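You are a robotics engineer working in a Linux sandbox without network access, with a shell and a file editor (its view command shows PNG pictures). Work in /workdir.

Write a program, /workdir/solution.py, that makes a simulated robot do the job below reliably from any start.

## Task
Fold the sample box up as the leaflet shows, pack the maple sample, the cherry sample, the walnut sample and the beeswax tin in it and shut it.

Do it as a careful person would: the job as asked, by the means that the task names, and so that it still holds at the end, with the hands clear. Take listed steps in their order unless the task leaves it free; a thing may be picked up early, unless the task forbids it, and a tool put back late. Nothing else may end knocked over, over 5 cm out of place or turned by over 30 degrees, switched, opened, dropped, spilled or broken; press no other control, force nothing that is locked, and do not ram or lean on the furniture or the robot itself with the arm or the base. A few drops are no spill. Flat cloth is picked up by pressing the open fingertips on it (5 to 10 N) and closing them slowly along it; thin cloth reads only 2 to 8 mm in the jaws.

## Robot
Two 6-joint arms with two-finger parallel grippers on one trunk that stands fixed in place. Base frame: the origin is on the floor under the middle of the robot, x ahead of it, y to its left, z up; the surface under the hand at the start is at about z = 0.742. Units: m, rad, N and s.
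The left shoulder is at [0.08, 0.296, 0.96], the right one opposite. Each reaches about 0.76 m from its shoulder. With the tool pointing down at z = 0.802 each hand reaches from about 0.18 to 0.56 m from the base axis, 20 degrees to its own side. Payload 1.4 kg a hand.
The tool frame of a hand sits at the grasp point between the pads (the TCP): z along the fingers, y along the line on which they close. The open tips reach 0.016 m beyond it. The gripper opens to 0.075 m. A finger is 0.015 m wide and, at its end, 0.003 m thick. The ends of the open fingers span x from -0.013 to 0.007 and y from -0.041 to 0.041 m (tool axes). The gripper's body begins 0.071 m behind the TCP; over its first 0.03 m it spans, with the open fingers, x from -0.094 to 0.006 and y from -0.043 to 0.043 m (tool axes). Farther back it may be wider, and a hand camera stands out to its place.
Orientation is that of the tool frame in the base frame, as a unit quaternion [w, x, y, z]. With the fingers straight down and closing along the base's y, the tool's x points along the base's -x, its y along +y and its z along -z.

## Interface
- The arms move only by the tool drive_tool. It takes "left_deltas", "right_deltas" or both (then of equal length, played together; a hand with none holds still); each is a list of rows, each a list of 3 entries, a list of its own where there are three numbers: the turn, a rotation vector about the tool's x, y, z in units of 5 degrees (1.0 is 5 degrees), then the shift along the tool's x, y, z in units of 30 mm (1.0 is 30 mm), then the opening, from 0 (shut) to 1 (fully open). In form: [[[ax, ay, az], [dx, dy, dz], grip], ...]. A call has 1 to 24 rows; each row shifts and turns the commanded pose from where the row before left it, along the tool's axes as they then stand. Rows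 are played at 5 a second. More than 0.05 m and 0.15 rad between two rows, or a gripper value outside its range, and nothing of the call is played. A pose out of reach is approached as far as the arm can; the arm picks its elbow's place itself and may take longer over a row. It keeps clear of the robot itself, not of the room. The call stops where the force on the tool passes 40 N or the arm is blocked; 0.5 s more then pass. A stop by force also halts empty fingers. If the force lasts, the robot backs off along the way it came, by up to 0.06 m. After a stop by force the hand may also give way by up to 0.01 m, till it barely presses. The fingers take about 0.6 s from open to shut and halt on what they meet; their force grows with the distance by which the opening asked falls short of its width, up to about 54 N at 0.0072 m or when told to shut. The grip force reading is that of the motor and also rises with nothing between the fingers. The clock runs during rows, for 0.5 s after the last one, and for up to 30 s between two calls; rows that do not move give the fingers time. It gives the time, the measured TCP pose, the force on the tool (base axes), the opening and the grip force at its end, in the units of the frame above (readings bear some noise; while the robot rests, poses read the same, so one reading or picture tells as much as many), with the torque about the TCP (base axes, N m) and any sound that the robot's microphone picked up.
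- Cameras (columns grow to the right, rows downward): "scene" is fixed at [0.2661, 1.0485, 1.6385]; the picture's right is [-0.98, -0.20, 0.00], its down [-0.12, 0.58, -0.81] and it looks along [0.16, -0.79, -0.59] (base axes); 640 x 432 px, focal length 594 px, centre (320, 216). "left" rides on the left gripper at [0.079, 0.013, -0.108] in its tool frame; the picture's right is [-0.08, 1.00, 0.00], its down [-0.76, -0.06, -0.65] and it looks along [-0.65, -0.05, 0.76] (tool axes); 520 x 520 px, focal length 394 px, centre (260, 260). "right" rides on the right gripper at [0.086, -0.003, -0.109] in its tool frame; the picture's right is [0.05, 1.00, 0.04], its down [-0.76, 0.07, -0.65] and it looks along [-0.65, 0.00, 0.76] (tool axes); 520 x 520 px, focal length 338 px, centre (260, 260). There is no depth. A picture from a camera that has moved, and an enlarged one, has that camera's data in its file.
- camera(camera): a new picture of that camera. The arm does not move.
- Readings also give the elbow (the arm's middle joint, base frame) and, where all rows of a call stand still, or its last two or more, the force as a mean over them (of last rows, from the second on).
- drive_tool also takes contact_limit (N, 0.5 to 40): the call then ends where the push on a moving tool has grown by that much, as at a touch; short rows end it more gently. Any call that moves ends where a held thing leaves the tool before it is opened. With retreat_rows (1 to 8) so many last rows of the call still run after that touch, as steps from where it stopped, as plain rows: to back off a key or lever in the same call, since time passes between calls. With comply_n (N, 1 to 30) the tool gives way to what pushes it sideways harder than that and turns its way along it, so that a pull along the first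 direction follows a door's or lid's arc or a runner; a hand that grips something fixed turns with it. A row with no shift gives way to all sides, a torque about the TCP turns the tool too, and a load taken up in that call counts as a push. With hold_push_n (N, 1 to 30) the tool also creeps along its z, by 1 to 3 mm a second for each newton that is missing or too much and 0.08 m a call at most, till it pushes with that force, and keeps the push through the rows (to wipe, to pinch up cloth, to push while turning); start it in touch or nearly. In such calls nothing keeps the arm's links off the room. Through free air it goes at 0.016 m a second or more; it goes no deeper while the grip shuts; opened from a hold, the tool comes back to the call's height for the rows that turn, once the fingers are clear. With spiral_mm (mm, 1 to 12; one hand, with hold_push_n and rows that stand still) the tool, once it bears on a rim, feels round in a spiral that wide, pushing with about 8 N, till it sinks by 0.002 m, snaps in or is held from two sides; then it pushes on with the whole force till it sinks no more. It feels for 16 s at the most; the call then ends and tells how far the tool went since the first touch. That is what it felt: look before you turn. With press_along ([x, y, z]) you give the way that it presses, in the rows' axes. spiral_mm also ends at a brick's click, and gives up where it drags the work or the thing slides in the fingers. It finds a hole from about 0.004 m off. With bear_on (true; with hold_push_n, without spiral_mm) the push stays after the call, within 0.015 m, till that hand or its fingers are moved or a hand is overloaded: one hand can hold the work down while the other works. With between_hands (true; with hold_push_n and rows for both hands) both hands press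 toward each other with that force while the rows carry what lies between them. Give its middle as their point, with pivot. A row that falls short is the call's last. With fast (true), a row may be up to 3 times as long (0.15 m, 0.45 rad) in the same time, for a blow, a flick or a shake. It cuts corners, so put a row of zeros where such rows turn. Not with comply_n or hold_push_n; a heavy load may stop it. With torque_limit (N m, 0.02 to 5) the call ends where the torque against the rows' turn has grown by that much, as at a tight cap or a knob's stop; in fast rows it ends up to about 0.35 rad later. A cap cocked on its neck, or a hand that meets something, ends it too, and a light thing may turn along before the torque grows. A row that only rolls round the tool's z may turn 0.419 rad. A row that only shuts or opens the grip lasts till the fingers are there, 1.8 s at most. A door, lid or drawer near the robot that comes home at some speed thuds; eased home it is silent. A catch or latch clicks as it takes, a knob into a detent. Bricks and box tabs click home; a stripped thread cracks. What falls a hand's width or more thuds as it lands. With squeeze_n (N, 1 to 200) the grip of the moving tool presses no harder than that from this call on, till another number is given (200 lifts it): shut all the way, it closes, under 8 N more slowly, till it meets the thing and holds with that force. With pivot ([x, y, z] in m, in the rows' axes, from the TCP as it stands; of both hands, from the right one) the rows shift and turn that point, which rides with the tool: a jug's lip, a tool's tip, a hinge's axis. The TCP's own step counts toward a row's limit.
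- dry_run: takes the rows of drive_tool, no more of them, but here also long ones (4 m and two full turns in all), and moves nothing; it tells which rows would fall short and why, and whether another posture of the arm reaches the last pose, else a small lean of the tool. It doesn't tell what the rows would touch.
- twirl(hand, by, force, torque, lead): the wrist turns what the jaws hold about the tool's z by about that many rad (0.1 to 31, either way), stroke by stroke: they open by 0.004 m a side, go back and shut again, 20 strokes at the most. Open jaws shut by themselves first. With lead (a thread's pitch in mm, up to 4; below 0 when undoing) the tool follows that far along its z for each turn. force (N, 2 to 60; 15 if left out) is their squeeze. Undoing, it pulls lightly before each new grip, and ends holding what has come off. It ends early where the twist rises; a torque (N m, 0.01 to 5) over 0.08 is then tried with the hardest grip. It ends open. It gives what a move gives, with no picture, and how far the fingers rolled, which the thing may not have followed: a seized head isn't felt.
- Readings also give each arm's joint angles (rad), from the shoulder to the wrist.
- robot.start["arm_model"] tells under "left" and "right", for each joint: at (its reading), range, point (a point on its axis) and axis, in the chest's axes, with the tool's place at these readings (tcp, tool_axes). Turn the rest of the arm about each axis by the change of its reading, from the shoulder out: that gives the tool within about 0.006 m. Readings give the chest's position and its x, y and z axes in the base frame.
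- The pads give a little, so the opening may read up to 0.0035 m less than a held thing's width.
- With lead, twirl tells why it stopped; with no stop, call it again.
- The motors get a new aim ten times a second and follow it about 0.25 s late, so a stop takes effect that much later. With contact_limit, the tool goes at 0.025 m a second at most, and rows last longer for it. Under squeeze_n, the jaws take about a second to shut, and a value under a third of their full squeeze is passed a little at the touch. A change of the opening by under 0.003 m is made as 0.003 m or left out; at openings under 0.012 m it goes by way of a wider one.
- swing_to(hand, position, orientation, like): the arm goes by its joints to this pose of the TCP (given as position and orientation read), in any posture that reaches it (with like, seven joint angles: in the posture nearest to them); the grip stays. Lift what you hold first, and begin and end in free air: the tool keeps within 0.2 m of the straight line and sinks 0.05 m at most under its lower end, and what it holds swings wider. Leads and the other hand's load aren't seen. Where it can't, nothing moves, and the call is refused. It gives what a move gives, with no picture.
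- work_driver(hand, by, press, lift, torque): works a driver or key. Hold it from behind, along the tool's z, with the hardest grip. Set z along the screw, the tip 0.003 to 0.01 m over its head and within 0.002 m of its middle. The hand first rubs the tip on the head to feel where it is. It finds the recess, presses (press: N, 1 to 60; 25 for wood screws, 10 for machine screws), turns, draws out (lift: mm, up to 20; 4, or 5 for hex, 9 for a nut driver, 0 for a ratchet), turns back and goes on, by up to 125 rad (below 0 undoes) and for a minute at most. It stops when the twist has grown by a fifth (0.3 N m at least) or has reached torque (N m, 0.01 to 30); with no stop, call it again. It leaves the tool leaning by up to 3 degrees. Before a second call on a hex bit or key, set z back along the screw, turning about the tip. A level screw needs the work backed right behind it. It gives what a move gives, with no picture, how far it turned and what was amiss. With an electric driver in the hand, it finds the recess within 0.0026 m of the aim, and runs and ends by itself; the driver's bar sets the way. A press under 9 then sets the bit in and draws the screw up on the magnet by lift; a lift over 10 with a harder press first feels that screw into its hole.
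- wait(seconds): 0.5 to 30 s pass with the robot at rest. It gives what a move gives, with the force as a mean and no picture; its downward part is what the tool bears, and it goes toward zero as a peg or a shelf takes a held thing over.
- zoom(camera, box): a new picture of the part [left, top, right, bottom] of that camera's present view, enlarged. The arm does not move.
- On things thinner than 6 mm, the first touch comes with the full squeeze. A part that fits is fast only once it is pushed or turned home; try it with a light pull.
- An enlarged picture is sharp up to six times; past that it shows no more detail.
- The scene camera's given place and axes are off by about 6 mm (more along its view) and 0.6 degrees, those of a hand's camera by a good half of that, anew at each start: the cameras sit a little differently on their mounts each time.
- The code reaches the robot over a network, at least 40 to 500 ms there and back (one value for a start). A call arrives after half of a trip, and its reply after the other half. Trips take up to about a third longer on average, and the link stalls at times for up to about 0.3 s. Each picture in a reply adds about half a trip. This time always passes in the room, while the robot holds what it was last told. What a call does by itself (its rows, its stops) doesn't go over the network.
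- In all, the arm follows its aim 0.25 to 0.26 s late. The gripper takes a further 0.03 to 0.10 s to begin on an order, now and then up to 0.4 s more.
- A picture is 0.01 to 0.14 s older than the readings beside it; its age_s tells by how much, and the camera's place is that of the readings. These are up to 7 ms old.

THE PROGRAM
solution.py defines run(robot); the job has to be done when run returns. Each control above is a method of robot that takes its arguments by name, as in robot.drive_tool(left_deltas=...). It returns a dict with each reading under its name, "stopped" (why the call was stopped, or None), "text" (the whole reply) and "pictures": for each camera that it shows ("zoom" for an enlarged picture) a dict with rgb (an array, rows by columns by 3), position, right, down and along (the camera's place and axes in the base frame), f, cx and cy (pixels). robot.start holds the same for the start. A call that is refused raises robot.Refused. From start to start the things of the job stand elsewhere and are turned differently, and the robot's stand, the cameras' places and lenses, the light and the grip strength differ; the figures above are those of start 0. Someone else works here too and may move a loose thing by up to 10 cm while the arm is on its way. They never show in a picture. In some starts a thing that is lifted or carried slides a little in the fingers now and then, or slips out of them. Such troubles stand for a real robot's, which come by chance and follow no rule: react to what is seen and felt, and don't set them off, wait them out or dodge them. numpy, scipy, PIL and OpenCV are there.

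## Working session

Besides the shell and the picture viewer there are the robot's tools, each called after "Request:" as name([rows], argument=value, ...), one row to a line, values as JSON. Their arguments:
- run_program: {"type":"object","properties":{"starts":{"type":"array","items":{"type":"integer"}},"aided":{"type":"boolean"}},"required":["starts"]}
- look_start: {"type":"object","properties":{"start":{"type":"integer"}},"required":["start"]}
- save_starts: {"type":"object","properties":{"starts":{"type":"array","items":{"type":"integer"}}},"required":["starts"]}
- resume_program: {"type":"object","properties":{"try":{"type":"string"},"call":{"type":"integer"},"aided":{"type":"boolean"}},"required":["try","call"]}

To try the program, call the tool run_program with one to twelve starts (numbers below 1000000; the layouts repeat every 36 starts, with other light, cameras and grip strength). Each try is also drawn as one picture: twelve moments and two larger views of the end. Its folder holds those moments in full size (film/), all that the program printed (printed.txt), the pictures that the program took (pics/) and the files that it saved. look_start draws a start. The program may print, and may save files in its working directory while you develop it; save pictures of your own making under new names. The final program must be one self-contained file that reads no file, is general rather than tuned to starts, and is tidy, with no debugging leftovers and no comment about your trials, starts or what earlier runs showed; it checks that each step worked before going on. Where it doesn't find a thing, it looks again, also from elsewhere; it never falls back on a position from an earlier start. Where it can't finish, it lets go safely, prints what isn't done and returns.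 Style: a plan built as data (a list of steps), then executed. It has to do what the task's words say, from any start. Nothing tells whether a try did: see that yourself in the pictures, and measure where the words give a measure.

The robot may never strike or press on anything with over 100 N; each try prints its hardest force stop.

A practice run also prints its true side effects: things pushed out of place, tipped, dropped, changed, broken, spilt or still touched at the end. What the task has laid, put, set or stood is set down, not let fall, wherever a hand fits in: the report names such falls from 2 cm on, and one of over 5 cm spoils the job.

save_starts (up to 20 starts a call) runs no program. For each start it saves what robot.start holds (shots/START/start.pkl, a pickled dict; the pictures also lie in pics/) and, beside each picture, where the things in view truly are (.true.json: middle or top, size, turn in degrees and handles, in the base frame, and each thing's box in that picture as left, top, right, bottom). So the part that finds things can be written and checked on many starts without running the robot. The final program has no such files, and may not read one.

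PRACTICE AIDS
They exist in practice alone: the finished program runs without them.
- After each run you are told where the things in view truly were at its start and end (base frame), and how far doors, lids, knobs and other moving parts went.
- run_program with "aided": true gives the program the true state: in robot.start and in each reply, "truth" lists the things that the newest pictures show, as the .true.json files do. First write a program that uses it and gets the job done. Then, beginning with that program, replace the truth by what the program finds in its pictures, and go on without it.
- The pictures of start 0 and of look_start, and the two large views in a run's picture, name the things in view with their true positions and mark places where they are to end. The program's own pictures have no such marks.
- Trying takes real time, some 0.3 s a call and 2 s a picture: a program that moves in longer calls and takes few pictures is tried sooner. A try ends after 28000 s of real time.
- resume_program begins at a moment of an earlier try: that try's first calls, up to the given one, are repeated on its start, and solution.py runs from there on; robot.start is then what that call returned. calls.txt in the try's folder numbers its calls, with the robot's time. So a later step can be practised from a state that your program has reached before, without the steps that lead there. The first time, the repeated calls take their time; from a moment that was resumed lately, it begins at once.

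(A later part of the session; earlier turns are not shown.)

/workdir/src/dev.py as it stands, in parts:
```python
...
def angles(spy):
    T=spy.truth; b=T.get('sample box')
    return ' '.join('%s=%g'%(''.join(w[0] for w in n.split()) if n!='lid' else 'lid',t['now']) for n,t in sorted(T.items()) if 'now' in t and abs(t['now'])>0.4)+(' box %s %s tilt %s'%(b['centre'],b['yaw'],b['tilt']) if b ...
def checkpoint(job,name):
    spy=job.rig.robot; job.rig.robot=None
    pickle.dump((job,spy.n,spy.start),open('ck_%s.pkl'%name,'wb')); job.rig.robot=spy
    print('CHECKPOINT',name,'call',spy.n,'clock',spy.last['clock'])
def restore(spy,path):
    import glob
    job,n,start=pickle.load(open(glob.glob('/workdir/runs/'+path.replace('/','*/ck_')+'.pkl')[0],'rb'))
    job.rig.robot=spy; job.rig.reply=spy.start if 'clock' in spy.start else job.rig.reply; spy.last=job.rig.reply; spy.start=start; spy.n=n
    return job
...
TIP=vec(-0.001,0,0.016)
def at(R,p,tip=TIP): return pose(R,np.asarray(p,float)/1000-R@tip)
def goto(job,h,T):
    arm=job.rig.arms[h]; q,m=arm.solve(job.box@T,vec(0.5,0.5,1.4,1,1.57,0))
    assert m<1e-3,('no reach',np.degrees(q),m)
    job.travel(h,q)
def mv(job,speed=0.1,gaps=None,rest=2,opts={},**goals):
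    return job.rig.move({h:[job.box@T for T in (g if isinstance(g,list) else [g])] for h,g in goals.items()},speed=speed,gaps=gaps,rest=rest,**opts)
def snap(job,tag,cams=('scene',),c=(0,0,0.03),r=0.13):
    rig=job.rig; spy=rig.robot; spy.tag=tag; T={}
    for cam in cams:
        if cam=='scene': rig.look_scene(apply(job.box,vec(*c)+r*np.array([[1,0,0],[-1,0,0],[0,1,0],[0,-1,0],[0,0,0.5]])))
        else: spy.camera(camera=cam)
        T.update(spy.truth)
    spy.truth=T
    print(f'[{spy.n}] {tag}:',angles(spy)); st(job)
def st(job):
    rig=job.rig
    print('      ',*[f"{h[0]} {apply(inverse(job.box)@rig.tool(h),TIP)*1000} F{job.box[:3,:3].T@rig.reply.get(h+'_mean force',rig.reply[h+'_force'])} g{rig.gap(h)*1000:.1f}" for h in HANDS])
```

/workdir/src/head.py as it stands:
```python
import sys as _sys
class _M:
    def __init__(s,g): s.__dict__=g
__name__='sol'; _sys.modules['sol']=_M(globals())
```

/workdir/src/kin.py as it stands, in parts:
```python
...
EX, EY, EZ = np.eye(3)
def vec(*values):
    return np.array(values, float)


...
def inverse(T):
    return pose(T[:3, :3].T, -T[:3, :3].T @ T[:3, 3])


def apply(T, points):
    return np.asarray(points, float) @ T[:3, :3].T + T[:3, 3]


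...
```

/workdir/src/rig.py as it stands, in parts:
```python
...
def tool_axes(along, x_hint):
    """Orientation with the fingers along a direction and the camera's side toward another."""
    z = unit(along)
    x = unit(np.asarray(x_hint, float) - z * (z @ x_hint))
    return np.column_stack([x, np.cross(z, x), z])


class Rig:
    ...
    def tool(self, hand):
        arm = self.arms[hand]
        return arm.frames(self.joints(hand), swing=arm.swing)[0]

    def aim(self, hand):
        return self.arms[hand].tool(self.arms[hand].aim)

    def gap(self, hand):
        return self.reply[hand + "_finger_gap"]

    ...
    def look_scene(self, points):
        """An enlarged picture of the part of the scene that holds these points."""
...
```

```bash
cd /workdir && cat src/see.py src/space.py src/job0.py src/dev.py exp/e3.py
```

```text
# ---------------------------------------------------------------- pictures

def camera_pose(picture):
    axes = np.array([picture["right"], picture["down"], picture["along"]], float).T
    return pose(Rotation.from_matrix(axes).as_matrix(), picture["position"])


def nudged(T, step):
    """The pose shifted and turned in its own axes."""
    return T @ pose(rot(step[3:6]), step[:3])


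def sample(image, pixels):
    """Values of an image at places (column, row); the border repeats outside."""
    flat = np.asarray(pixels, np.float32).reshape(-1, pixels.shape[-2] if pixels.ndim > 2 else 1, 2)
    values = cv2.remap(image, flat[..., 0], flat[..., 1], cv2.INTER_CUBIC, borderMode=cv2.BORDER_REPLICATE)
    return values.reshape(pixels.shape[:-1] + image.shape[2:])


class View:
    """A picture with the place it was taken from."""

    def __init__(self, picture, camera, place=None):
        self.camera = camera
        self.rgb = np.asarray(picture["rgb"], np.float32)
        self.f = picture["f"]
        self.centre = vec(picture["cx"] - 0.5, picture["cy"] - 0.5)
        self.size = vec(*self.rgb.shape[1::-1])
        self.given = camera_pose(picture)
        self.place = self.given if place is None else place
        self.smooth = cv2.GaussianBlur(self.rgb, (0, 0), 0.7)
        red, blue = self.smooth[..., 0], self.smooth[..., 2]
        self.red = np.ascontiguousarray(red)
        self.warmth = (red - blue) / (red + blue + 20)
        self.hidden = np.zeros(red.shape, np.uint8)

    def pixels(self, points, place=None):
        local = apply(inverse(self.place if place is None else place), points)
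        return local[..., :2] / np.maximum(local[..., 2:], 1e-3) * self.f + self.centre

    def shows(self, pixels):
        """Whether these places are in the picture and not behind the robot."""
        within = np.all((pixels > 2) & (pixels < self.size - 3), axis=-1)
        at = np.clip(np.round(pixels), 0, self.size - 1).astype(int)
        return within & (self.hidden[at[..., 1], at[..., 0]] == 0)

    def rays(self, pixels):
        flat = (np.asarray(pixels, float) - self.centre) / self.f
        return np.concatenate([flat, np.ones_like(flat[..., :1])], -1) @ self.place[:3, :3].T

    def on_level(self, pixels, height):
        rays = self.rays(pixels)
        return self.place[:3, 3] + rays * (height - self.place[2, 3]) / rays[..., 2:]


def hand_outline(view, camera_on_tool, gap):
    """Mask of the part of a hand camera's picture that its own gripper fills."""
    mask = np.zeros(view.rgb.shape[:2], np.uint8)
    for corners in gripper_solids(gap)[:5]:
        hull = cv2.convexHull(view.pixels(corners, camera_on_tool).astype(np.float32))
        cv2.fillConvexPoly(mask, np.clip(hull, -5000, 5000).astype(np.int32), 1)
    return cv2.dilate(mask, np.ones((13, 13), np.uint8))


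def gripper_solids(gap):
    """Corner points (tool frame) of convex solids that cover a gripper."""
    def slab(z, x_from, x_to, y_from, y_to):
        return [(x, y, z) for x in (x_from, x_to) for y in (y_from, y_to)]
    half = gap / 2
    end = slab(0.016, -0.006, 0.005, half, half + 0.003)
    middle = slab(-0.012, -0.021, 0.007, half, half + 0.008)
    root = slab(-0.065, -0.075, 0.008, half, half + 0.026)
    solids = [np.array(part) * (1, side, 1) for side in (1, -1) for part in (end + middle, middle + root)]
    wide = max(0.046, half + 0.028)
    solids.append(np.array(slab(-0.060, -0.096, 0.008, -wide, wide) + slab(-0.095, -0.096, 0.008, -wide, wide)))
    return solids


def find_fingertips(opened, shut, camera_on_tool):
    """Where the outer edges of the fingers end in a picture with open and one with shut jaws."""
    found = []
    for view, behind, y, sides in ((opened, shut, -0.039, [-1]), (opened, shut, 0.039, [1]),
                                   (shut, opened, 0.0, [-1, 1])):
        across, down = np.meshgrid(np.arange(-0.016, 0.016, 1e-4), np.arange(-0.012, 0.024, 1e-4))
        points = vec(0.005, y, 0.016) + across[..., None] * EY + down[..., None] * vec(-0.84, 0, -0.54)
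        pixels = view.pixels(points, camera_on_tool)
        front, back = sample(view.smooth, pixels), sample(behind.smooth, pixels)
        change = cv2.GaussianBlur(np.linalg.norm(front - back, axis=2), (0, 0), 2)
        level = np.percentile(change[200:260], 85)
        if level < 25:
            return None
        _, labels = cv2.connectedComponents((change > level / 2).astype(np.uint8))
        finger = labels == labels[300, np.argmax(cv2.blur(change, (61, 1))[300])]
        top = np.argmax(finger.any(axis=1))
        if not 20 < top < 220:
            return None
        for side in sides:
            ends = [np.nonzero(row)[0][-1 if side > 0 else 0] for row in finger[top + 15:top + 46]]
            found.append(pixels[top + 30, int(round(np.mean(ends)))])
    return np.array(found)


HALF_OUTLINE = np.array([
    (0, -187.3), (35, -187.3), (38, -190.3), (68, -190.3), (71, -187.3), (91, -187.3), (93.5, -139.5),
    (93.5, -132.5), (99.5, -132.5), (99.5, -137), (135.5, -137), (145.5, -117), (145.5, -78), (147.5, -78),
    (147.5, 78), (145.5, 78), (145.5, 117), (135.5, 137), (99.5, 137), (92, 138.5), (103, 142), (115, 151.5),
    (126, 167), (135, 186), (135, 262), (92, 278.7), (92, 285.5), (87.5, 285.5), (76, 328), (0, 328)]) / 1000
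OUTLINE = np.vstack([HALF_OUTLINE, HALF_OUTLINE[::-1] * (-1, 1)])
CARD = 0.003


def outline_samples():
    points, normals = [], []
    for a, b in zip(OUTLINE[:-1], OUTLINE[1:]):
        length = np.linalg.norm(b - a)
        for run in np.arange(0.003, length - 0.002, 0.003) if length > 0.015 else ():
            way = (b - a) / length
            points.append([*(a + way * run), CARD / 2])
            normals.append([way[1], -way[0], 0])
    return np.array(points), np.array(normals)


def match_blank(views, level, middle, reach, headings):
    """The pose of the flat blank that best fits the colours around a place, and how well (0 to 1)."""
    cell, radius = 0.004, 0.34
    steps = np.arange(-reach - radius, reach + radius, cell)
    x, y = np.meshgrid(middle[0] + steps, middle[1] + steps)
    ground = np.stack([x, y, np.full_like(x, level)], -1)
    evidence = np.zeros(x.shape, np.float32)
    for view in views:
        pixels = view.pixels(ground)
        warmth = sample(view.warmth, pixels)
        evidence += view.shows(pixels) * ((warmth > 0.09) * 1.0 - (warmth < -0.03))
    evidence = np.clip(evidence, -1, 1)
    size, centre = int(2 * radius / cell), vec(0, 0.07)
    best = (-1.0, None)
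    for heading in headings:
        R = turn(EZ, heading)
        inside = np.zeros((size, size), np.uint8)
        cv2.fillPoly(inside, [np.round(((OUTLINE - centre) @ R[:2, :2].T + radius) / cell).astype(np.int32)], 1)
        disc = cv2.getStructuringElement(cv2.MORPH_ELLIPSE, (13, 13))
        template = (2.0 * inside - cv2.dilate(inside, disc) - 0.7 * cv2.erode(inside, disc)).astype(np.float32)
        _, score, _, corner = cv2.minMaxLoc(cv2.matchTemplate(evidence, template, cv2.TM_CCORR))
        score /= np.abs(template).sum()
        if score > best[0]:
            place = ground[corner[1], corner[0]] + (radius, radius, 0) - R[:, :2] @ centre
            best = (score, pose(R, place))
    return best[1], best[0]


def fit_blank(view, guess, searches=(0.016, 0.010, 0.005, 0.003, 0.003)):
    """The flat blank's pose in the camera's frame, with its covariance, from the outline."""
    points, normals = outline_samples()
    index, B = np.arange(len(points)), guess
    for search in searches:
        offsets = np.linspace(-search, search, 49)
        pixels = view.pixels(apply(B, points[:, None] + normals[:, None] * offsets[:, None]))
        profile = sample(view.red if search < 0.004 else view.warmth, pixels)
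        at = np.argmin(cv2.blur(np.gradient(profile, axis=1), (5, 1)), axis=1)
        seen = pixels[index, at]
        outer, inner = (view.pixels(apply(B, points + normals * (offsets[at] + d)[:, None])) for d in (0.007, -0.004))
        warm_out, warm_in = sample(view.warmth, outer), sample(view.warmth, inner)
        good = (view.shows(outer) & view.shows(inner) & (warm_in - warm_out > 0.16) & (warm_out < 0.03)
                & (at > 2) & (at < 46))
        if good.sum() < 60:
            return None
        along = view.pixels(apply(B, points + 1e-3 * np.cross(EZ, normals))) - view.pixels(apply(B, points))
        across = (along[:, ::-1] * (1, -1) / np.linalg.norm(along, axis=1)[:, None])[good]

        def misses(step):
            gaps = seen[good] - view.pixels(apply(nudged(B, step), points[good]))
            return np.concatenate([(gaps * across).sum(axis=1), step * vec(1, 1, 1, 0.3, 0.3, 0.3) * 2e4 * search])
        fit = least_squares(misses, np.zeros(6), loss="cauchy", f_scale=150 * search)
        B = nudged(B, fit.x)
    if np.sum(np.abs(fit.fun[:-6]) < 0.7) < max(60, 0.7 * good.sum()):
        return None
    return inverse(view.place) @ B, 0.5 * np.linalg.inv(fit.jac[:-6].T @ fit.jac[:-6] + np.eye(6))


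# ---------------------------------------------------------------- free space

def hand_balls(gap, camera):
    """Balls (x, y, z, radius in the tool frame) that cover a hand and its camera."""
    half = gap / 2
    finger = [(-0.001, 0.0015, 0.012, 0.005), (-0.004, 0.002, 0.002, 0.009), (-0.008, 0.004, -0.014, 0.014),
              (-0.008, 0.008, -0.034, 0.015), (-0.028, 0.008, -0.036, 0.015), (-0.008, 0.013, -0.062, 0.019),
              (-0.033, 0.013, -0.060, 0.018), (-0.058, 0.013, -0.063, 0.018), (-0.082, 0.013, -0.070, 0.018)]
    balls = [(x, side * (half + y), z, r) for side in (1, -1) for x, y, z, r in finger]
    balls += [(x, y, -0.085, 0.026) for x in (-0.013, -0.044, -0.075) for y in (-0.026, 0.026)]
    balls += [(-0.044, 0, -0.115, 0.036), (-0.044, 0, -0.15, 0.036), (-0.044, 0, -0.185, 0.04), (-0.085, 0, -0.11, 0.02)]
    rod = vec(-0.02, 0, -0.125)
    balls += [(*(rod + (camera - rod) * share), 0.011) for share in (0.2, 0.4, 0.6, 0.8)]
    return np.array(balls + [(*(camera + vec(0.008, 0, -0.01)), 0.021)])


def arm_balls(arm, q, gap):
    """Balls (base frame) that cover an arm from the shoulder to the fingertips."""
    T, points, axes = arm.frames(q)
    hand = hand_balls(gap, arm.mount[:3, 3])
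    hand[:, :3] = apply(T, hand[:, :3])
    forearm = points[2] + rot(-axes[2] * 1.33) @ unit(points[3] - points[2]) * 0.06
    links = [(*(a + (b - a) * share), radius) for a, b, count, radius in
             ((points[1], points[2], 6, 0.046), (forearm, points[3], 7, 0.041), (points[3], points[4], 3, 0.042))
             for share in np.linspace(0, 1, count)]
    return np.vstack([hand, links[1:]])


class Block:
    """An obstacle: a cuboid given by its pose and its extent in that frame."""

    def __init__(self, place, low, high):
        self.into = inverse(place)
        self.middle, self.half = (vec(*high) + low) / 2, (vec(*high) - low) / 2

    def clearance(self, balls):
        beyond = np.abs(apply(self.into, balls[:, :3]) - self.middle) - self.half
        return np.min(np.linalg.norm(np.maximum(beyond, 0), axis=1) + np.minimum(beyond.max(axis=1), 0) - balls[:, 3])


class Balls:
    """An obstacle made of balls."""

    def __init__(self, balls):
        self.balls = balls

    def clearance(self, balls):
        return np.min(cdist(balls[:, :3], self.balls[:, :3]) - balls[:, 3:] - self.balls[:, 3])


TRUNK = [Block(np.eye(4), (-0.2, -0.42, 0.83), (0.13, 0.42, 0.895)),
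         Block(np.eye(4), (-0.12, -0.06, 0.0), (0.03, 0.06, 1.6))]


def find_way(arm, goal, gap, obstacles, wish=0.025):
    """Motor angles to pass through from the arm's aim to a goal, clear of the obstacles; None if there's no way."""
    def room(q):
        balls = arm_balls(arm, q, gap)
        return min(obstacle.clearance(balls) for obstacle in obstacles)

    start = arm.aim
    ends = [(q, min(wish, room(q) - 0.002)) for q in (start, goal)]

    def free(q):
        return room(q) > min([wish] + [least + 0.04 * np.abs(q - end).max() for end, least in ends])

    def straight(a, b):
        shares = np.linspace(0, 1, 2 + int(np.abs(b - a) @ vec(1, 1, 1, 0.6, 0.5, 0.35) / 0.05))[1:]
        return all(free(a + (b - a) * share) for share in random.permutation(shares))

    random = np.random.default_rng(0)
    if straight(start, goal):
        return [goal]
    trees = [[(start, None)], [(goal, None)]]
    for attempt in range(1500):
        tree, other = trees[attempt % 2], trees[1 - attempt % 2]
        spread = min(1.0, 0.2 + attempt / 150) * vec(0.5, 0.6, 0.6, 0.7, 0.6, 0.7)
        aim = start + (goal - start) * random.uniform() + random.normal(size=6) * spread - vec(0, 0.2, 0, 0, 0, 0)
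        near = min(tree, key=lambda node: np.abs(node[0] - aim).sum())
        q = near[0] + (aim - near[0]) * random.choice([0.25, 0.5, 1.0])
        q = np.clip(q, arm.chain.low + SAFE_FROM_LOW, arm.chain.high - SAFE_FROM_HIGH)
        if not straight(near[0], q):
            continue
        tree.append((q, near))
        for link in (other[0], min(other, key=lambda node: np.abs(node[0] - q).sum())):
            if straight(q, link[0]):
                halves = []
                for node in (tree[-1], link)[::1 - 2 * (attempt % 2)]:
                    halves.append([])
                    while node:
                        halves[-1].append(node[0])
                        node = node[1]
                stops, way = halves[0][::-1] + halves[1], []
                while len(stops) > 1:
                    stops = stops[next(k for k in range(len(stops) - 1, 0, -1) if k == 1 or straight(stops[0], stops[k])):]
                    way.append(stops[0])
                return way
    return None


SAFE_FROM_LOW = vec(0.1, 0.3, 0.35, 0.1, 0.3, 0.05)
SAFE_FROM_HIGH = vec(0.1, 0.1, 0.3, 0.03, 0.3, 0.05)


class Job:
    def __init__(self, robot):
        self.rig = Rig(robot)
        self.table = 0.742
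        self.fixed = [Block(np.eye(4), (0.68, -0.4, 0), (1, 0.2, 1.05))]
        self.box = None

    def obstacles(self, hand):
        other = self.rig.arms[HANDS[hand == "left"]]
        return TRUNK + self.fixed + [Block(np.eye(4), (0.1, -2, 0), (2, 2, self.table)),
                                     Balls(arm_balls(other, other.aim, other.grip * 0.075))]

    def travel(self, hand, q, extra=()):
        arm = self.rig.arms[hand]
        way = find_way(arm, q, arm.grip * 0.075, self.obstacles(hand) + list(extra))
        if way is None or not self.rig.swing({hand: way}):
            raise Failure(f"the {hand} arm finds no free way")

    def park(self, hand):
        self.travel(hand, vec(-0.3, -0.7, 2.2, 1.2, 1.57, 0))

    def survey_postures(self, hand, blank, count):
        arm, random = self.rig.arms[hand], np.random.default_rng(1)
        obstacles, points = self.obstacles(hand), apply(blank, outline_samples()[0])
        view = View(self.rig.robot.start["pictures"][hand], hand)
        view.hidden = hand_outline(view, arm.mount, 0)
        found = []
        for _ in range(6000):
            q = random.uniform((-0.3, -0.2, 0.5, -0.2, 0.7, -1.9), (1.4, 1.3, 2.4, 1.5, 2.4, 1.9))
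            T = arm.chain.forward(q)
            if not 0.08 < T[2, 3] - self.table < 0.2 or np.linalg.norm(T[:2, 3] - blank[:2, 3]) > 0.25:
                continue
            seen = points[view.shows(view.pixels(points, T @ arm.mount))]
            if len(seen) > 170 and np.linalg.svd(seen - seen.mean(axis=0))[1][1] > 0.07 * len(seen) ** 0.5:
                balls = arm_balls(arm, q, 0)
                if min(o.clearance(balls) - (0.01 if o in TRUNK else 0.06) for o in obstacles) > 0:
                    found.append(q)
        chosen = [arm.aim]
        for _ in range(count):
            chosen.append(found[np.argmax(cdist(found, chosen, w=vec(3, 3, 2, 2, 3, 0.5)).min(axis=1))])
        order, rest = [chosen[0]], chosen[1:]
        while rest:
            order.append(rest.pop(np.argmin(cdist(rest, order[-1:]))))
        print('candidates', len(found))
        return order[1:]

    def survey(self):
        rig = self.rig
        views = [rig.scene] + [View(rig.robot.start["pictures"][hand], hand) for hand in HANDS]
        blank, _ = match_blank(views, self.table, (0.45, 0), 0.3, range(0, 360, 4))
        survey = Survey(rig, blank)

        def sight(view):
            heading = np.degrees(np.arctan2(survey.blank[1, 0], survey.blank[0, 0]))
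            guess, _ = match_blank([view], survey.blank[2, 3], apply(survey.blank, (0, 0.07, 0)), 0.06,
                                   heading + np.arange(-10, 11, 2))
            found = fit_blank(view, guess)
            if found:
                d = difference(survey.blank, view.place @ found[0]); print(view.camera, d[:3]*1000, np.degrees(d[3:]))
                survey.add(view, found)
                survey.solve()
            else: print('no fit', view.camera)
            return found

        for hand in HANDS:
            self.park(hand)
        sight(rig.look_scene(apply(blank, outline_samples()[0] * 1.15)))
        for hand in HANDS:
            arm = rig.arms[hand]
            place = apply(survey.blank, (0, 0.05, 0.085))
            way = unit((place - arm.chain.points[0]) * (1, 1, 0))
            q, miss = arm.solve(pose(tool_axes(-EZ, -way), place - way * 0.07), vec(0.6, 0.5, 1.4, 1, 1.57, 0))
            self.travel(hand, q)
            rig.move({}, gaps={hand: 0.075}, rest=2)
            opened = rig.look(hand)
            rig.move({}, gaps={hand: 0.0}, rest=2)
            shut = rig.look(hand)
            tips = find_fingertips(opened, shut, arm.mount); print(tips, opened.gap, shut.gap)
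            survey.fingertips[hand] = (opened, opened.gap - shut.gap, tips)
            sight(shut)
            for q in self.survey_postures(hand, survey.blank, 10):
                self.travel(hand, q, [Block(np.eye(4), (0.1, -2, 0), (2, 2, self.table + 0.035))])
                sight(rig.look(hand))
            self.park(hand)
        self.box = survey.blank
        self.table = self.box[2, 3] - CARD / 2


import pickle, time, os, traceback
np.set_printoptions(precision=1,suppress=True,linewidth=200)
class Spy:
    """Logs every call."""
    def __init__(s,robot):
        s.robot=robot; s.start=robot.start; s.Refused=robot.Refused; s.log=[]; s.n=0; s.tag=''; s.last=robot.start; s.truth={}; s.job=None
    def __getattr__(s,name):
        f=getattr(s.robot,name)
        def call(**kw):
            s.n+=1
            r=f(**kw)
            if 'clock' in r:
                s.last=r; s.log.append(dict(kind='move',n=s.n,tag=s.tag,r={k:v for k,v in r.items() if k not in('pictures','truth')}))
                extra=[l for l in r['text'].split('\n') if not l.startswith(('left_','right_','clock','chest','left joints','right joints'))]
                if extra: print('   [%d]'%s.n,' | '.join(extra)[:300])
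            for k,p in (r.get('pictures') or {}).items():
                if r.get('truth'): s.truth={t['name'].replace('sample box ',''):t for t in r['truth']}
                s.log.append(dict(kind='pic',n=s.n,cam=kw.get('camera',k),tag=s.tag,pic=p,truth=s.truth,r={k:v for k,v in s.last.items() if k not in('pictures','truth')}))
            return r
        return call
def angles(spy):
    T=spy.truth; b=T.get('sample box')
    return ' '.join('%s=%g'%(''.join(w[0] for w in n.split()) if n!='lid' else 'lid',t['now']) for n,t in sorted(T.items()) if 'now' in t and abs(t['now'])>0.4)+(' box %s %s tilt %s'%(b['centre'],b['yaw'],b['tilt']) if b else '')
def checkpoint(job,name):
    spy=job.rig.robot; job.rig.robot=None
    pickle.dump((job,spy.n,spy.start),open('ck_%s.pkl'%name,'wb')); job.rig.robot=spy
    print('CHECKPOINT',name,'call',spy.n,'clock',spy.last['clock'])
def restore(spy,path):
    import glob
    job,n,start=pickle.load(open(glob.glob('/workdir/runs/'+path.replace('/','*/ck_')+'.pkl')[0],'rb'))
    job.rig.robot=spy; job.rig.reply=spy.start if 'clock' in spy.start else job.rig.reply; spy.last=job.rig.reply; spy.start=start; spy.n=n
    return job
def run(robot):
    spy=Spy(robot)
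    try: main(spy)
    except Exception: traceback.print_exc(file=_sys.stdout)
    finally:
        pickle.dump(dict(start=spy.start,log=spy.log),open('log.pkl','wb'))
        print('.'*2000)

TIP=vec(-0.001,0,0.016)
def at(R,p,tip=TIP): return pose(R,np.asarray(p,float)/1000-R@tip)
def goto(job,h,T):
    arm=job.rig.arms[h]; q,m=arm.solve(job.box@T,vec(0.5,0.5,1.4,1,1.57,0))
    assert m<1e-3,('no reach',np.degrees(q),m)
    job.travel(h,q)
def mv(job,speed=0.1,gaps=None,rest=2,opts={},**goals):
    return job.rig.move({h:[job.box@T for T in (g if isinstance(g,list) else [g])] for h,g in goals.items()},speed=speed,gaps=gaps,rest=rest,**opts)
def snap(job,tag,cams=('scene',),c=(0,0,0.03),r=0.13):
    rig=job.rig; spy=rig.robot; spy.tag=tag; T={}
    for cam in cams:
        if cam=='scene': rig.look_scene(apply(job.box,vec(*c)+r*np.array([[1,0,0],[-1,0,0],[0,1,0],[0,-1,0],[0,0,0.5]])))
        else: spy.camera(camera=cam)
        T.update(spy.truth)
    spy.truth=T
    print(f'[{spy.n}] {tag}:',angles(spy)); st(job)
def st(job):
    rig=job.rig
    print('      ',*[f"{h[0]} {apply(inverse(job.box)@rig.tool(h),TIP)*1000} F{job.box[:3,:3].T@rig.reply.get(h+'_mean force',rig.reply[h+'_force'])} g{rig.gap(h)*1000:.1f}" for h in HANDS])
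def main(spy):
    job=restore(spy,'009/survey'); rig=job.rig
    RL=tool_axes((0,0.35,-1),-EY)
    goto(job,'left',at(RL,(-10,-50,40))); mv(job,left=at(RL,(-10,-50,-13)))
    R=tool_axes((-0.3,0,-0.95),EY)
    P=lambda a,r:at(R,(96.5+3+r*np.cos(np.radians(a)),40,r*np.sin(np.radians(a))))
    goto(job,'right',at(R,(160,40,30))); 
    for z in (12,8,4,1,-2,-5): mv(job,right=at(R,(160,40,z)),speed=0.03); st(job)
    S=lambda t:snap(job,t,('scene','right'),c=(0.1,0,0.02),r=0.1)
    S('down')
    mv(job,right=at(R,(144,40,-3)),speed=0.03); S('pushed')
    mv(job,right=[P(10,45),P(20,45)],speed=0.03); S('20')
    mv(job,right=[P(30,42),P(45,38)],speed=0.03); S('45')
    mv(job,right=[P(12,42)]); S('rel')
    mv(job,right=[P(45,38),P(70,38),P(90,38)]); S('90')
    mv(job,right=[P(70,38),P(45,38),P(20,42)]); S('rel')
    spy.wait(seconds=10); S('10s')
    mv(job,right=[P(45,38),P(70,38),P(90,38),P(105,40),P(120,42)]); S('120')
    mv(job,right=[P(100,42),P(70,38),P(45,38),P(20,42)]); S('rel')
    spy.wait(seconds=10); S('10s')
```

```bash
cd /workdir && cat tools/lib.py tools/show.py tools/mont.py; ls runs runs/011* pics
```

```text
import pickle,glob,json,time,sys
_name=__name__; exec(open('/workdir/src/head.py').read())
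for _f in open('/workdir/src/ORDER').read().split(): exec(compile(open(f'/workdir/src/{_f}').read(),_f,'exec'))
np.set_printoptions(precision=2,suppress=True,linewidth=200)
def truth_of(s):
    T={}
    for c in ['scene','left','right']:
        for t in json.load(open(f'/workdir/shots/{s}/pics/000_{c}.true.json'))['things']: T[t['name']]=t
    return T
class Fake:
    def __init__(s,start): s.start=start
def start_of(s): return pickle.load(open(f'/workdir/shots/{s}/start.pkl','rb'))
class Kinematic:
    """Stand-in robot: perfect tracking, no pictures."""
    Refused=RuntimeError
    def __init__(s,start,last=None):
        s.start=start; s.r=dict(last or start); s.ch={h:Chain(start,h) for h in HANDS}; s.T={h:read_pose(s.r,h) for h in HANDS}; s.q={h:read_joints(s.r,h) for h in HANDS}; s.trace=[]
    def drive_tool(s,**kw):
        r=dict(s.r); n=0
        for h in HANDS:
            for a,d,g in kw.get(h+'_deltas',[]):
                a=np.radians(5)*np.array(a); d=0.03*np.array(d); assert np.linalg.norm(a)<=0.15 and np.linalg.norm(d)<=0.05,(a,d)
                s.T[h]=s.T[h]@pose(rot(a),d); s.q[h],e=s.ch[h].solve(s.T[h],s.q[h]); r[h+'_finger_gap']=g*0.075
                n=len(kw[h+'_deltas'])
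            r[h+'_position']=s.T[h][:3,3]; r[h+'_orientation']=np.roll(Rotation.from_matrix(s.T[h][:3,:3]).as_quat(),1); r[h+'_joint angles']=np.insert(s.q[h],2,0); r[h+'_mean force']=[0,0,0]
        r['clock']+=n*0.2+0.8; s.r=r; return r
import sys,pickle,glob,re
from PIL import Image, ImageDraw
# usage: show.py run tagregex cols scale [slice]
run=sorted(glob.glob(f'/workdir/runs/{sys.argv[1]}*'))[-1] if sys.argv[1]!='last' else sorted(glob.glob('/workdir/runs/*'),key=lambda p:int(p.split('/')[-1].split('_')[0]))[-1]
L=pickle.load(open(run+'/log.pkl','rb'))['log']
P=[e for e in L if e['kind']=='pic']
sel=[(i,e) for i,e in enumerate(P) if re.search(sys.argv[2],e['cam']+':'+e['tag'])]
if len(sys.argv)>5: sel=eval('sel['+sys.argv[5]+']')
cols=int(sys.argv[3]);sc=float(sys.argv[4])
ims=[Image.fromarray(e['pic']['rgb']) for i,e in sel]
ims=[i.resize((int(i.width*sc),int(i.height*sc)),Image.LANCZOS) for i in ims]
w=max(i.width for i in ims);h=max(i.height for i in ims)
M=Image.new('RGB',(w*cols,h*((len(ims)+cols-1)//cols)));d=ImageDraw.Draw(M)
for k,i in enumerate(ims):
    M.paste(i,((k%cols)*w,(k//cols)*h)); d.text(((k%cols)*w+3,(k//cols)*h+3),f"{sel[k][0]} {sel[k][1]['tag']}",fill=(255,255,0))
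M.save('/tmp/m.png'); print(run,len(ims),M.size)
import sys
from PIL import Image, ImageDraw
out=sys.argv[1]; cols=int(sys.argv[2]); sc=float(sys.argv[3]); fs=sys.argv[4:]
ims=[Image.open(f).convert('RGB') for f in fs]
ims=[i.resize((int(i.width*sc),int(i.height*sc)),Image.LANCZOS) for i in ims]
w=max(i.width for i in ims);h=max(i.height for i in ims)
rows=(len(ims)+cols-1)//cols
M=Image.new('RGB',(w*cols,h*rows))
d=ImageDraw.Draw(M)
for k,i in enumerate(ims):
    M.paste(i,((k%cols)*w,(k//cols)*h)); d.text(((k%cols)*w+3,(k//cols)*h+3),fs[k].split('/')[-1],fill=(255,255,0))
M.save(out)
pics:

runs:
003_start2
004_start2
005_start2
006_start2
007_start2
008_start2
009_start2
010_start2
011_start2

runs/011_start2:
calls.txt
film
film.png
log.pkl
pics
printed.txt
solution.py
```

View /workdir/start0/pics/000_scene.png

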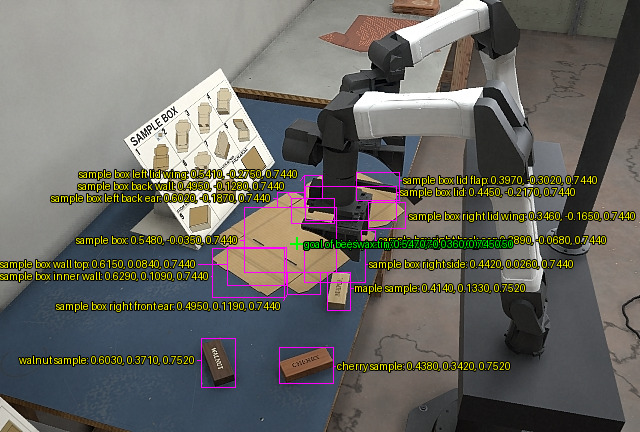

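```bash
cd /workdir && cat > exp/e3.py <<'E'
def main(spy):
    job=restore(spy,'009/survey'); rig=job.rig
    RL=tool_axes((0,0.35,-1),-EY)
    goto(job,'left',at(RL,(-10,-50,40))); mv(job,left=at(RL,(-10,-50,-15)))
    R=tool_axes((-0.14,0,-1),EY)
    P=lambda a,r:at(R,(96.5+3+r*np.cos(np.radians(a)),40,r*np.sin(np.radians(a))))
    goto(job,'right',at(R,(156,40,30))); 
    for z in (10,4,1,-2): mv(job,right=at(R,(156,40,z)),speed=0.03); st(job)
    checkpoint(job,'down')
    S=lambda t:snap(job,t,('scene','right'),c=(0.1,0,0.02),r=0.1)
    mv(job,right=at(R,(156,40,1)),speed=0.03); st(job)
    mv(job,right=at(R,(150,40,1)),speed=0.03); st(job)
    mv(job,right=at(R,(140,40,1)),speed=0.03); S('pushed')
    mv(job,right=[P(10,41),P(20,41)],speed=0.03); S('20')
    mv(job,right=[P(30,40),P(45,38)],speed=0.03); S('45')
    if abs(spy.truth.get('right side',{}).get('now',0))<5: return
    mv(job,right=[P(12,42)]); S('rel')
    mv(job,right=[P(45,38),P(70,38),P(90,38)]); S('90')
    mv(job,right=[P(70,38),P(45,38),P(20,42)]); S('rel')
    spy.wait(seconds=10); S('10s')
    mv(job,right=[P(45,38),P(70,38),P(90,38),P(105,40),P(120,42)]); S('120')
    mv(job,right=[P(100,42),P(70,38),P(45,38),P(20,42)]); S('rel')
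    spy.wait(seconds=10); S('10s')
E
./mk e3
```

```text
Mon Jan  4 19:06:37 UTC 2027
```

Request:
resume_program(try="009_start2", call=57, aided=true)

```text
start 2: the program ran to its end; ended at 140 s after 18 calls; force stops 0; side effects: sample box is still touched; picture: runs/012_start2/film.png
truly, at the start (base frame, m): sample box middle [0.441, -0.019, 0.737], turned -159.0 degrees; maple sample middle [0.522, 0.287, 0.744], turned 90.0 degrees; sample box inside top [0.442, -0.02, 0.739], turned -159.0 degrees; cherry sample middle [0.386, 0.282, 0.744], turned -52.0 degrees; walnut sample middle [0.685, 0.321, 0.744], turned 93.0 degrees; beeswax tin middle [0.312, -0.243, 0.745], turned -84.0 degrees; sample box right side middle [0.327, -0.062, 0.737], turned to 0.0 degrees (shut 90.0, open 0.0); sample box right front ear middle [0.289, 0.039, 0.737], turned to -0.0 degrees (shut 90.0, open 0.0); sample box inner wall middle [0.383, 0.135, 0.737], turned to -0.0 degrees (shut 90.0, open 0.0); sample box wall top middle [0.393, 0.109, 0.737], turned to -0.0 degrees (shut 90.0, open 0.0); sample box right back ear middle [0.365, -0.162, 0.737], turned to 0.0 degrees (shut 90.0, open 0.0); sample box front wall middle [0.403, 0.082, 0.737], turned to -0.0 degrees (shut 90.0, open 0.0); sample box left front ear middle [0.517, 0.125, 0.737], turned to -0.0 degrees (shut 90.0, open 0.0); sample box back wall middle [0.479, -0.119, 0.737], turned to -0.0 degrees (shut 90.0, open 0.0); sample box right lid wing middle [0.412, -0.257, 0.737], turned to 0.0 degrees (shut 90.0, open 0.0); sample box left side middle [0.555, 0.025, 0.737], turned to 0.0 degrees (shut 90.0, open 0.0)
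truly, at the end (base frame, m): sample box middle [0.442, -0.019, 0.737], turned -159.0 degrees; maple sample middle [0.522, 0.287, 0.744], turned 90.0 degrees; sample box inside top [0.443, -0.021, 0.739], turned -159.0 degrees; cherry sample middle [0.386, 0.282, 0.744], turned -52.0 degrees; walnut sample middle [0.685, 0.321, 0.744], turned 93.0 degrees; beeswax tin middle [0.312, -0.243, 0.745], turned -84.0 degrees; sample box right side middle [0.328, -0.063, 0.738], turned to 0.6 degrees (shut 90.0, open 0.0); sample box front wall middle [0.404, 0.081, 0.737], turned to 0.0 degrees (shut 90.0, open 0.0); sample box right back ear middle [0.366, -0.162, 0.738], turned to 0.0 degrees (shut 90.0, open 0.0); sample box wall top middle [0.393, 0.108, 0.737], turned to -0.0 degrees (shut 90.0, open 0.0); sample box inner wall middle [0.383, 0.135, 0.737], turned to -0.0 degrees (shut 90.0, open 0.0); sample box left front ear middle [0.518, 0.125, 0.737], turned to 0.0 degrees (shut 90.0, open 0.0); sample box left side middle [0.556, 0.025, 0.737], turned to 0.0 degrees (shut 90.0, open 0.0); sample box right front ear middle [0.29, 0.038, 0.738], turned to 0.0 degrees (shut 90.0, open 0.0); sample box back wall middle [0.48, -0.119, 0.737], turned to -0.0 degrees (shut 90.0, open 0.0); sample box right lid wing middle [0.414, -0.257, 0.737], turned to 0.0 degrees (shut 90.0, open 0.0)
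truly, parts that move: sample box right side turns from 90 (shut) to 0 (open) degrees: 0 at the start, 0 to 0.6 on the way, 0.6 at the end; sample box right front ear turns from 90 (shut) to 0 (open) degrees: -0 at the start, -0 to -0 on the way, 0 at the end; sample box inner wall turns from 90 (shut) to 0 (open) degrees: -0 at the start, -0 to -0 on the way, -0 at the end; sample box wall top turns from 90 (shut) to 0 (open) degrees: -0 at the start, -0 to -0 on the way, -0 at the end; sample box right back ear turns from 90 (shut) to 0 (open) degrees: 0 at the start, 0 to 0 on the way, 0 at the end; sample box front wall turns from 90 (shut) to 0 (open) degrees: -0 at the start, -0 to -0 on the way, 0 at the end; sample box left front ear turns from 90 (shut) to 0 (open) degrees: -0 at the start, -0 to -0 on the way, 0 at the end; sample box back wall turns from 90 (shut) to 0 (open) degrees: -0 at the start, -0 to -0 on the way, -0 at the end
r [151.   39.2   1.5] F[2.5 0.3 0.4] g0.0
[69] pushed:  box [0.442, -0.019, 0.737] -159.0 tilt 0
       l [-12.4 -48.4   2.5] F[ 1.4 -1.8  6.3] g0.0 r [149.   40.5   0.5] F[4.4 0.2 1.5] g0.0
[72] 20: rs=0.6 box [0.442, -0.019, 0.737] -159.0 tilt 0
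       l [-12.5 -48.3   2.5] F[ 1.2 -2.   6.3] g0.0 r [140.7  39.3  11.4] F[-0.  -0.2 -1.7] g0.0
[75] 45: rs=0.6 box [0.442, -0.019, 0.737] -159.0 tilt 0
       l [-12.5 -48.3   2.5] F[ 1.2 -1.9  6.4] g0.0 r [129.4  39.   23.8] F[ 1.4  0.3 -0.9] g0.0
................................................................................................................................................................................................................................................................................................................................................................................................................................................................................................................................................................................................................................................................................................................................................................................................................................................................................................................................................................................................................................................................................................................................................................................................................................................................................................................................................................................................................................................................................................................................................................................................................................................................................................................................................................................................................................................................................................................................................................................................................................................................................
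```

```bash
cd /workdir && ./out 60
```

```text
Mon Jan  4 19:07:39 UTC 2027
/workdir/runs/012_start2
       l [-12.2 -48.8   2.5] F[ 1.5 -2.1  7.4] g0.0 r [155.6  40.6  11.6] F[-0.7 -0.3  1.2] g0.0
       l [-12.1 -48.7   2.5] F[ 1.  -1.5  7.1] g0.0 r [154.9  40.6   5.4] F[0.4 0.  1.6] g0.0
       l [-12.1 -48.7   2.5] F[ 1.  -1.8  7.5] g0.0 r [155.5  40.6   2.3] F[0.7 0.7 2. ] g0.0
       l [-12.2 -48.7   2.5] F[ 0.8 -1.9  6.7] g0.0 r [155.1  40.6   0.5] F[ 1.2 -0.   4.4] g0.0
CHECKPOINT down call 64 clock 128.2
       l [-12.2 -48.7   2.5] F[ 0.9 -2.1  7.2] g0.0 r [155.1  40.7   0.6] F[-1.3 -1.2 -0.1] g0.0
       l [-12.2 -48.7   2.5] F[ 1.1 -1.9  7.2] g0.0 r [151.   39.2   1.5] F[2.5 0.3 0.4] g0.0
[69] pushed:  box [0.442, -0.019, 0.737] -159.0 tilt 0
       l [-12.4 -48.4   2.5] F[ 1.4 -1.8  6.3] g0.0 r [149.   40.5   0.5] F[4.4 0.2 1.5] g0.0
[72] 20: rs=0.6 box [0.442, -0.019, 0.737] -159.0 tilt 0
       l [-12.5 -48.3   2.5] F[ 1.2 -2.   6.3] g0.0 r [140.7  39.3  11.4] F[-0.  -0.2 -1.7] g0.0
[75] 45: rs=0.6 box [0.442, -0.019, 0.737] -159.0 tilt 0
       l [-12.5 -48.3   2.5] F[ 1.2 -1.9  6.4] g0.0 r [129.4  39.   23.8] F[ 1.4  0.3 -0.9] g0.0
```

```bash
cd /workdir && python3 tools/show.py last '.*' 3 0.9 && python3 - <<'E'
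import pickle
L=pickle.load(open('/workdir/runs/012_start2/log.pkl','rb'))['log']
e=[e for e in L if e['kind']=='pic'][-1]
for k in ['sample box','right side','right front ear']: print(e['truth'].get(k))
E
```

```text
/workdir/runs/012_start2 6 (1728, 936)
{'name': 'sample box', 'centre': [0.442, -0.019, 0.737], 'size': [0.193, 0.163, 0.003], 'yaw': -159.0, 'tilt': 0, 'foot_top_z': [0.736, 0.739]}
{'name': 'sample box right side', 'centre': [0.328, -0.063, 0.738], 'moves': 'turns', 'axis': [-0.36, 0.93, 0.0], 'pivot': [0.352, -0.053, 0.737], 'now': 0.6, 'shut_open': [90.0, 0.0]}
{'name': 'sample box right front ear', 'centre': [0.29, 0.038, 0.738], 'handles': [[0.285, 0.061, 0.738]], 'moves': 'turns', 'axis': [0.93, 0.36, -0.01], 'pivot': [0.299, 0.01, 0.738], 'now': 0.0, 'shut_open': [90.0, 0.0]}
```

View /tmp/m.png

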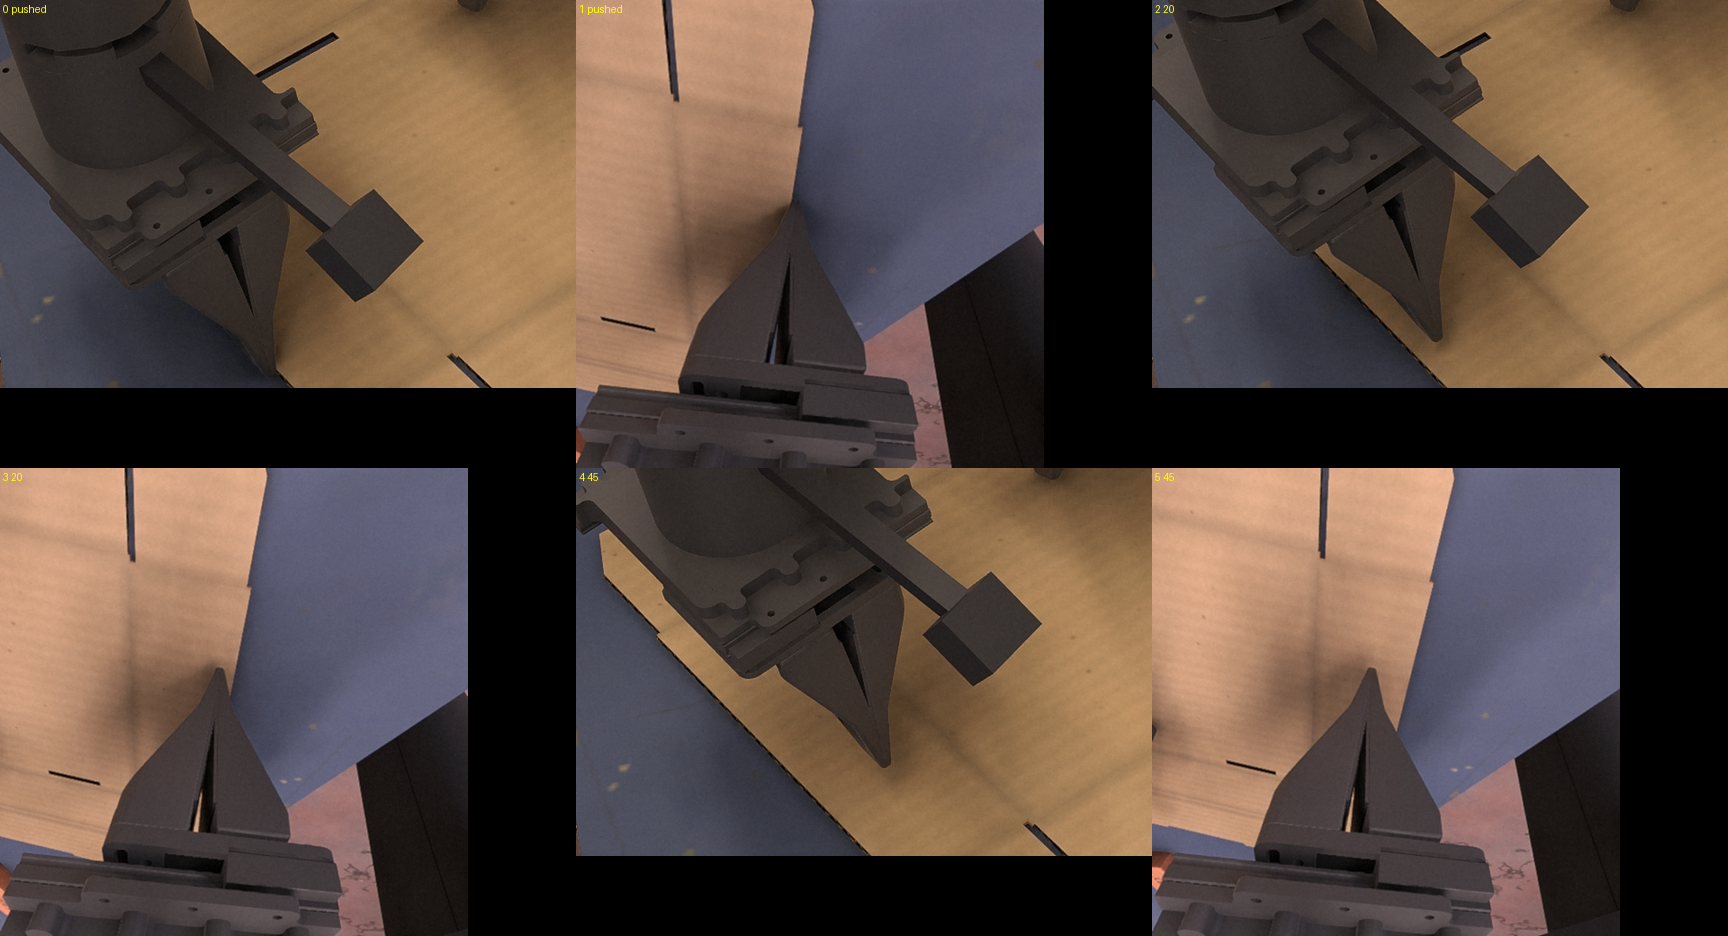

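```bash
cd /workdir && cat >> src/dev.py <<'E'
def s1(job,h,tip=TIP,tag=''):
    rig=job.rig; B=inverse(job.box)
    print('   ',tag,h[0],'cmd',apply(B@rig.aim(h),tip)*1000,'is',apply(B@rig.tool(h),tip)*1000,'F',job.box[:3,:3].T@rig.reply.get(h+'_mean force',rig.reply[h+'_force']),'g%.1f'%(rig.gap(h)*1000))
def peek(job,tag,cams=('scene',),c=(0,0,0.03),r=0.13):
    rig=job.rig; spy=rig.robot; spy.tag=tag; T={}
    for cam in cams:
        if cam=='scene': rig.look_scene(apply(job.box,vec(*c)+r*np.array([[1,0,0],[-1,0,0],[0,1,0],[0,-1,0],[0,0,0.5]])))
        else: spy.camera(camera=cam)
        T.update(spy.truth)
    spy.truth=T
    print(f'[{spy.n}] {tag}:',angles(spy))
    return {k:v.get('now') for k,v in T.items()}
E
cat > exp/e4.py <<'E'
def main(spy):
    job=restore(spy,'012/down'); rig=job.rig
    R=tool_axes((-0.25,0,-1),EY)
    sg=np.sign(R[0,1]); pad=vec(-0.001,sg*0.0375,0.016)
    A=lambda u,w:at(R,(u,40,w),pad)
    P=lambda a,r:A(96.5+r*np.cos(np.radians(a)),r*np.sin(np.radians(a)))
    mv(job,right=at(R,(156,40,30))); mv(job,right=A(152,30),gaps={'right':0.075})
    def go(T,t='',**k): mv(job,right=T,speed=0.03,**k); s1(job,'right',pad,t)
    for z in (10,3,0,-3): go(A(152,z))
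    go(A(152,-0.5))
    for u in (146,140,134): go(A(u,-0.5))
    S=lambda t:peek(job,t,('right',))
    S('pushed')
    for z in (2,4,6,8,11,14): go(A(134,z)); a=S(str(z))
    if a['right side']<4: return
    for a,r in((30,40),(40,40),(50,40),(60,40)): go(P(a,r)); S(str(a))
    for a,r in((45,45),(30,45),(15,45)): go(P(a,r)); S('back'+str(a))
E
./mk e4
```

```text
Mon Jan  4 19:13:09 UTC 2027
```

Request:
resume_program(try="012_start2", call=64, aided=true)

```text
start 2: the program ran to its end; ended at 156 s after 23 calls; force stops 0; side effects: sample box is still touched; picture: runs/013_start2/film.png
truly, at the start (base frame, m): sample box middle [0.441, -0.019, 0.737], turned -159.0 degrees; maple sample middle [0.522, 0.287, 0.744], turned 90.0 degrees; sample box inside top [0.442, -0.02, 0.739], turned -159.0 degrees; cherry sample middle [0.386, 0.282, 0.744], turned -52.0 degrees; walnut sample middle [0.685, 0.321, 0.744], turned 93.0 degrees; beeswax tin middle [0.312, -0.243, 0.745], turned -84.0 degrees; sample box right side middle [0.327, -0.062, 0.737], turned to 0.0 degrees (shut 90.0, open 0.0); sample box right front ear middle [0.289, 0.039, 0.737], turned to -0.0 degrees (shut 90.0, open 0.0); sample box inner wall middle [0.383, 0.135, 0.737], turned to -0.0 degrees (shut 90.0, open 0.0); sample box wall top middle [0.393, 0.109, 0.737], turned to -0.0 degrees (shut 90.0, open 0.0); sample box right back ear middle [0.365, -0.162, 0.737], turned to 0.0 degrees (shut 90.0, open 0.0); sample box front wall middle [0.403, 0.082, 0.737], turned to -0.0 degrees (shut 90.0, open 0.0); sample box left front ear middle [0.517, 0.125, 0.737], turned to -0.0 degrees (shut 90.0, open 0.0); sample box back wall middle [0.479, -0.119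, 0.737], turned to -0.0 degrees (shut 90.0, open 0.0); sample box right lid wing middle [0.412, -0.257, 0.737], turned to 0.0 degrees (shut 90.0, open 0.0); sample box left side middle [0.555, 0.025, 0.737], turned to 0.0 degrees (shut 90.0, open 0.0)
truly, at the end (base frame, m): sample box middle [0.442, -0.019, 0.737], turned -159.0 degrees; maple sample middle [0.522, 0.287, 0.744], turned 90.0 degrees; sample box inside top [0.443, -0.021, 0.739], turned -159.0 degrees; cherry sample middle [0.386, 0.282, 0.744], turned -52.0 degrees; walnut sample middle [0.685, 0.321, 0.744], turned 93.0 degrees; beeswax tin middle [0.312, -0.243, 0.745], turned -84.0 degrees; sample box right side middle [0.328, -0.063, 0.737], turned to 0.4 degrees (shut 90.0, open 0.0); sample box front wall middle [0.404, 0.081, 0.737], turned to 0.0 degrees (shut 90.0, open 0.0); sample box right back ear middle [0.366, -0.162, 0.737], turned to 0.0 degrees (shut 90.0, open 0.0); sample box wall top middle [0.393, 0.108, 0.737], turned to -0.0 degrees (shut 90.0, open 0.0); sample box inner wall middle [0.383, 0.135, 0.737], turned to -0.0 degrees (shut 90.0, open 0.0); sample box left front ear middle [0.518, 0.125, 0.737], turned to 0.0 degrees (shut 90.0, open 0.0); sample box left side middle [0.556, 0.025, 0.737], turned to 0.0 degrees (shut 90.0, open 0.0); sample box back wall middle [0.48, -0.119, 0.737], turned to -0.0 degrees (shut 90.0, open 0.0); sample box right front ear middle [0.29, 0.038, 0.737], turned to 0.0 degrees (shut 90.0, open 0.0); sample box right lid wing middle [0.414, -0.257, 0.737], turned to 0.0 degrees (shut 90.0, open 0.0)
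truly, parts that move: sample box right side turns from 90 (shut) to 0 (open) degrees: 0 at the start, 0 to 0.4 on the way, 0.4 at the end; sample box right front ear turns from 90 (shut) to 0 (open) degrees: -0 at the start, -0 to -0 on the way, 0 at the end; sample box inner wall turns from 90 (shut) to 0 (open) degrees: -0 at the start, -0 to -0 on the way, -0 at the end; sample box wall top turns from 90 (shut) to 0 (open) degrees: -0 at the start, -0 to -0 on the way, -0 at the end; sample box right back ear turns from 90 (shut) to 0 (open) degrees: 0 at the start, 0 to 0 on the way, 0 at the end; sample box front wall turns from 90 (shut) to 0 (open) degrees: -0 at the start, -0 to -0 on the way, 0 at the end; sample box left front ear turns from 90 (shut) to 0 (open) degrees: -0 at the start, -0 to -0 on the way, 0 at the end; sample box back wall turns from 90 (shut) to 0 (open) degrees: -0 at the start, -0 to -0 on the way, -0 at the end
cmd [134.  40.   6.] is [146.9  40.2   1.2] F [ 2.5 -0.4 -2.1] g74.9
[81] 6:  box [0.442, -0.019, 0.737] -159.0 tilt 0
     r cmd [134.  40.   8.] is [146.8  40.3   1.5] F [ 1.4 -0.6 -2.7] g74.9
[83] 8:  box [0.442, -0.019, 0.737] -159.0 tilt 0
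     r cmd [134.  40.  11.] is [144.   39.1   6.3] F [ 1.4 -0.4 -1.7] g74.9
[85] 11:  box [0.442, -0.019, 0.737] -159.0 tilt 0
     r cmd [134.  40.  14.] is [138.5  38.2  10.4] F [-1.1 -1.1 -2.3] g74.9
[87] 14:  box [0.442, -0.019, 0.737] -159.0 tilt 0
................................................................................................................................................................................................................................................................................................................................................................................................................................................................................................................................................................................................................................................................................................................................................................................................................................................................................................................................................................................................................................................................................................................................................................................................................................................................................................................................................................................................................................................................................................................................................................................................................................................................................................................................................................................................................................................................................................................................................................................................................................................................................
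```

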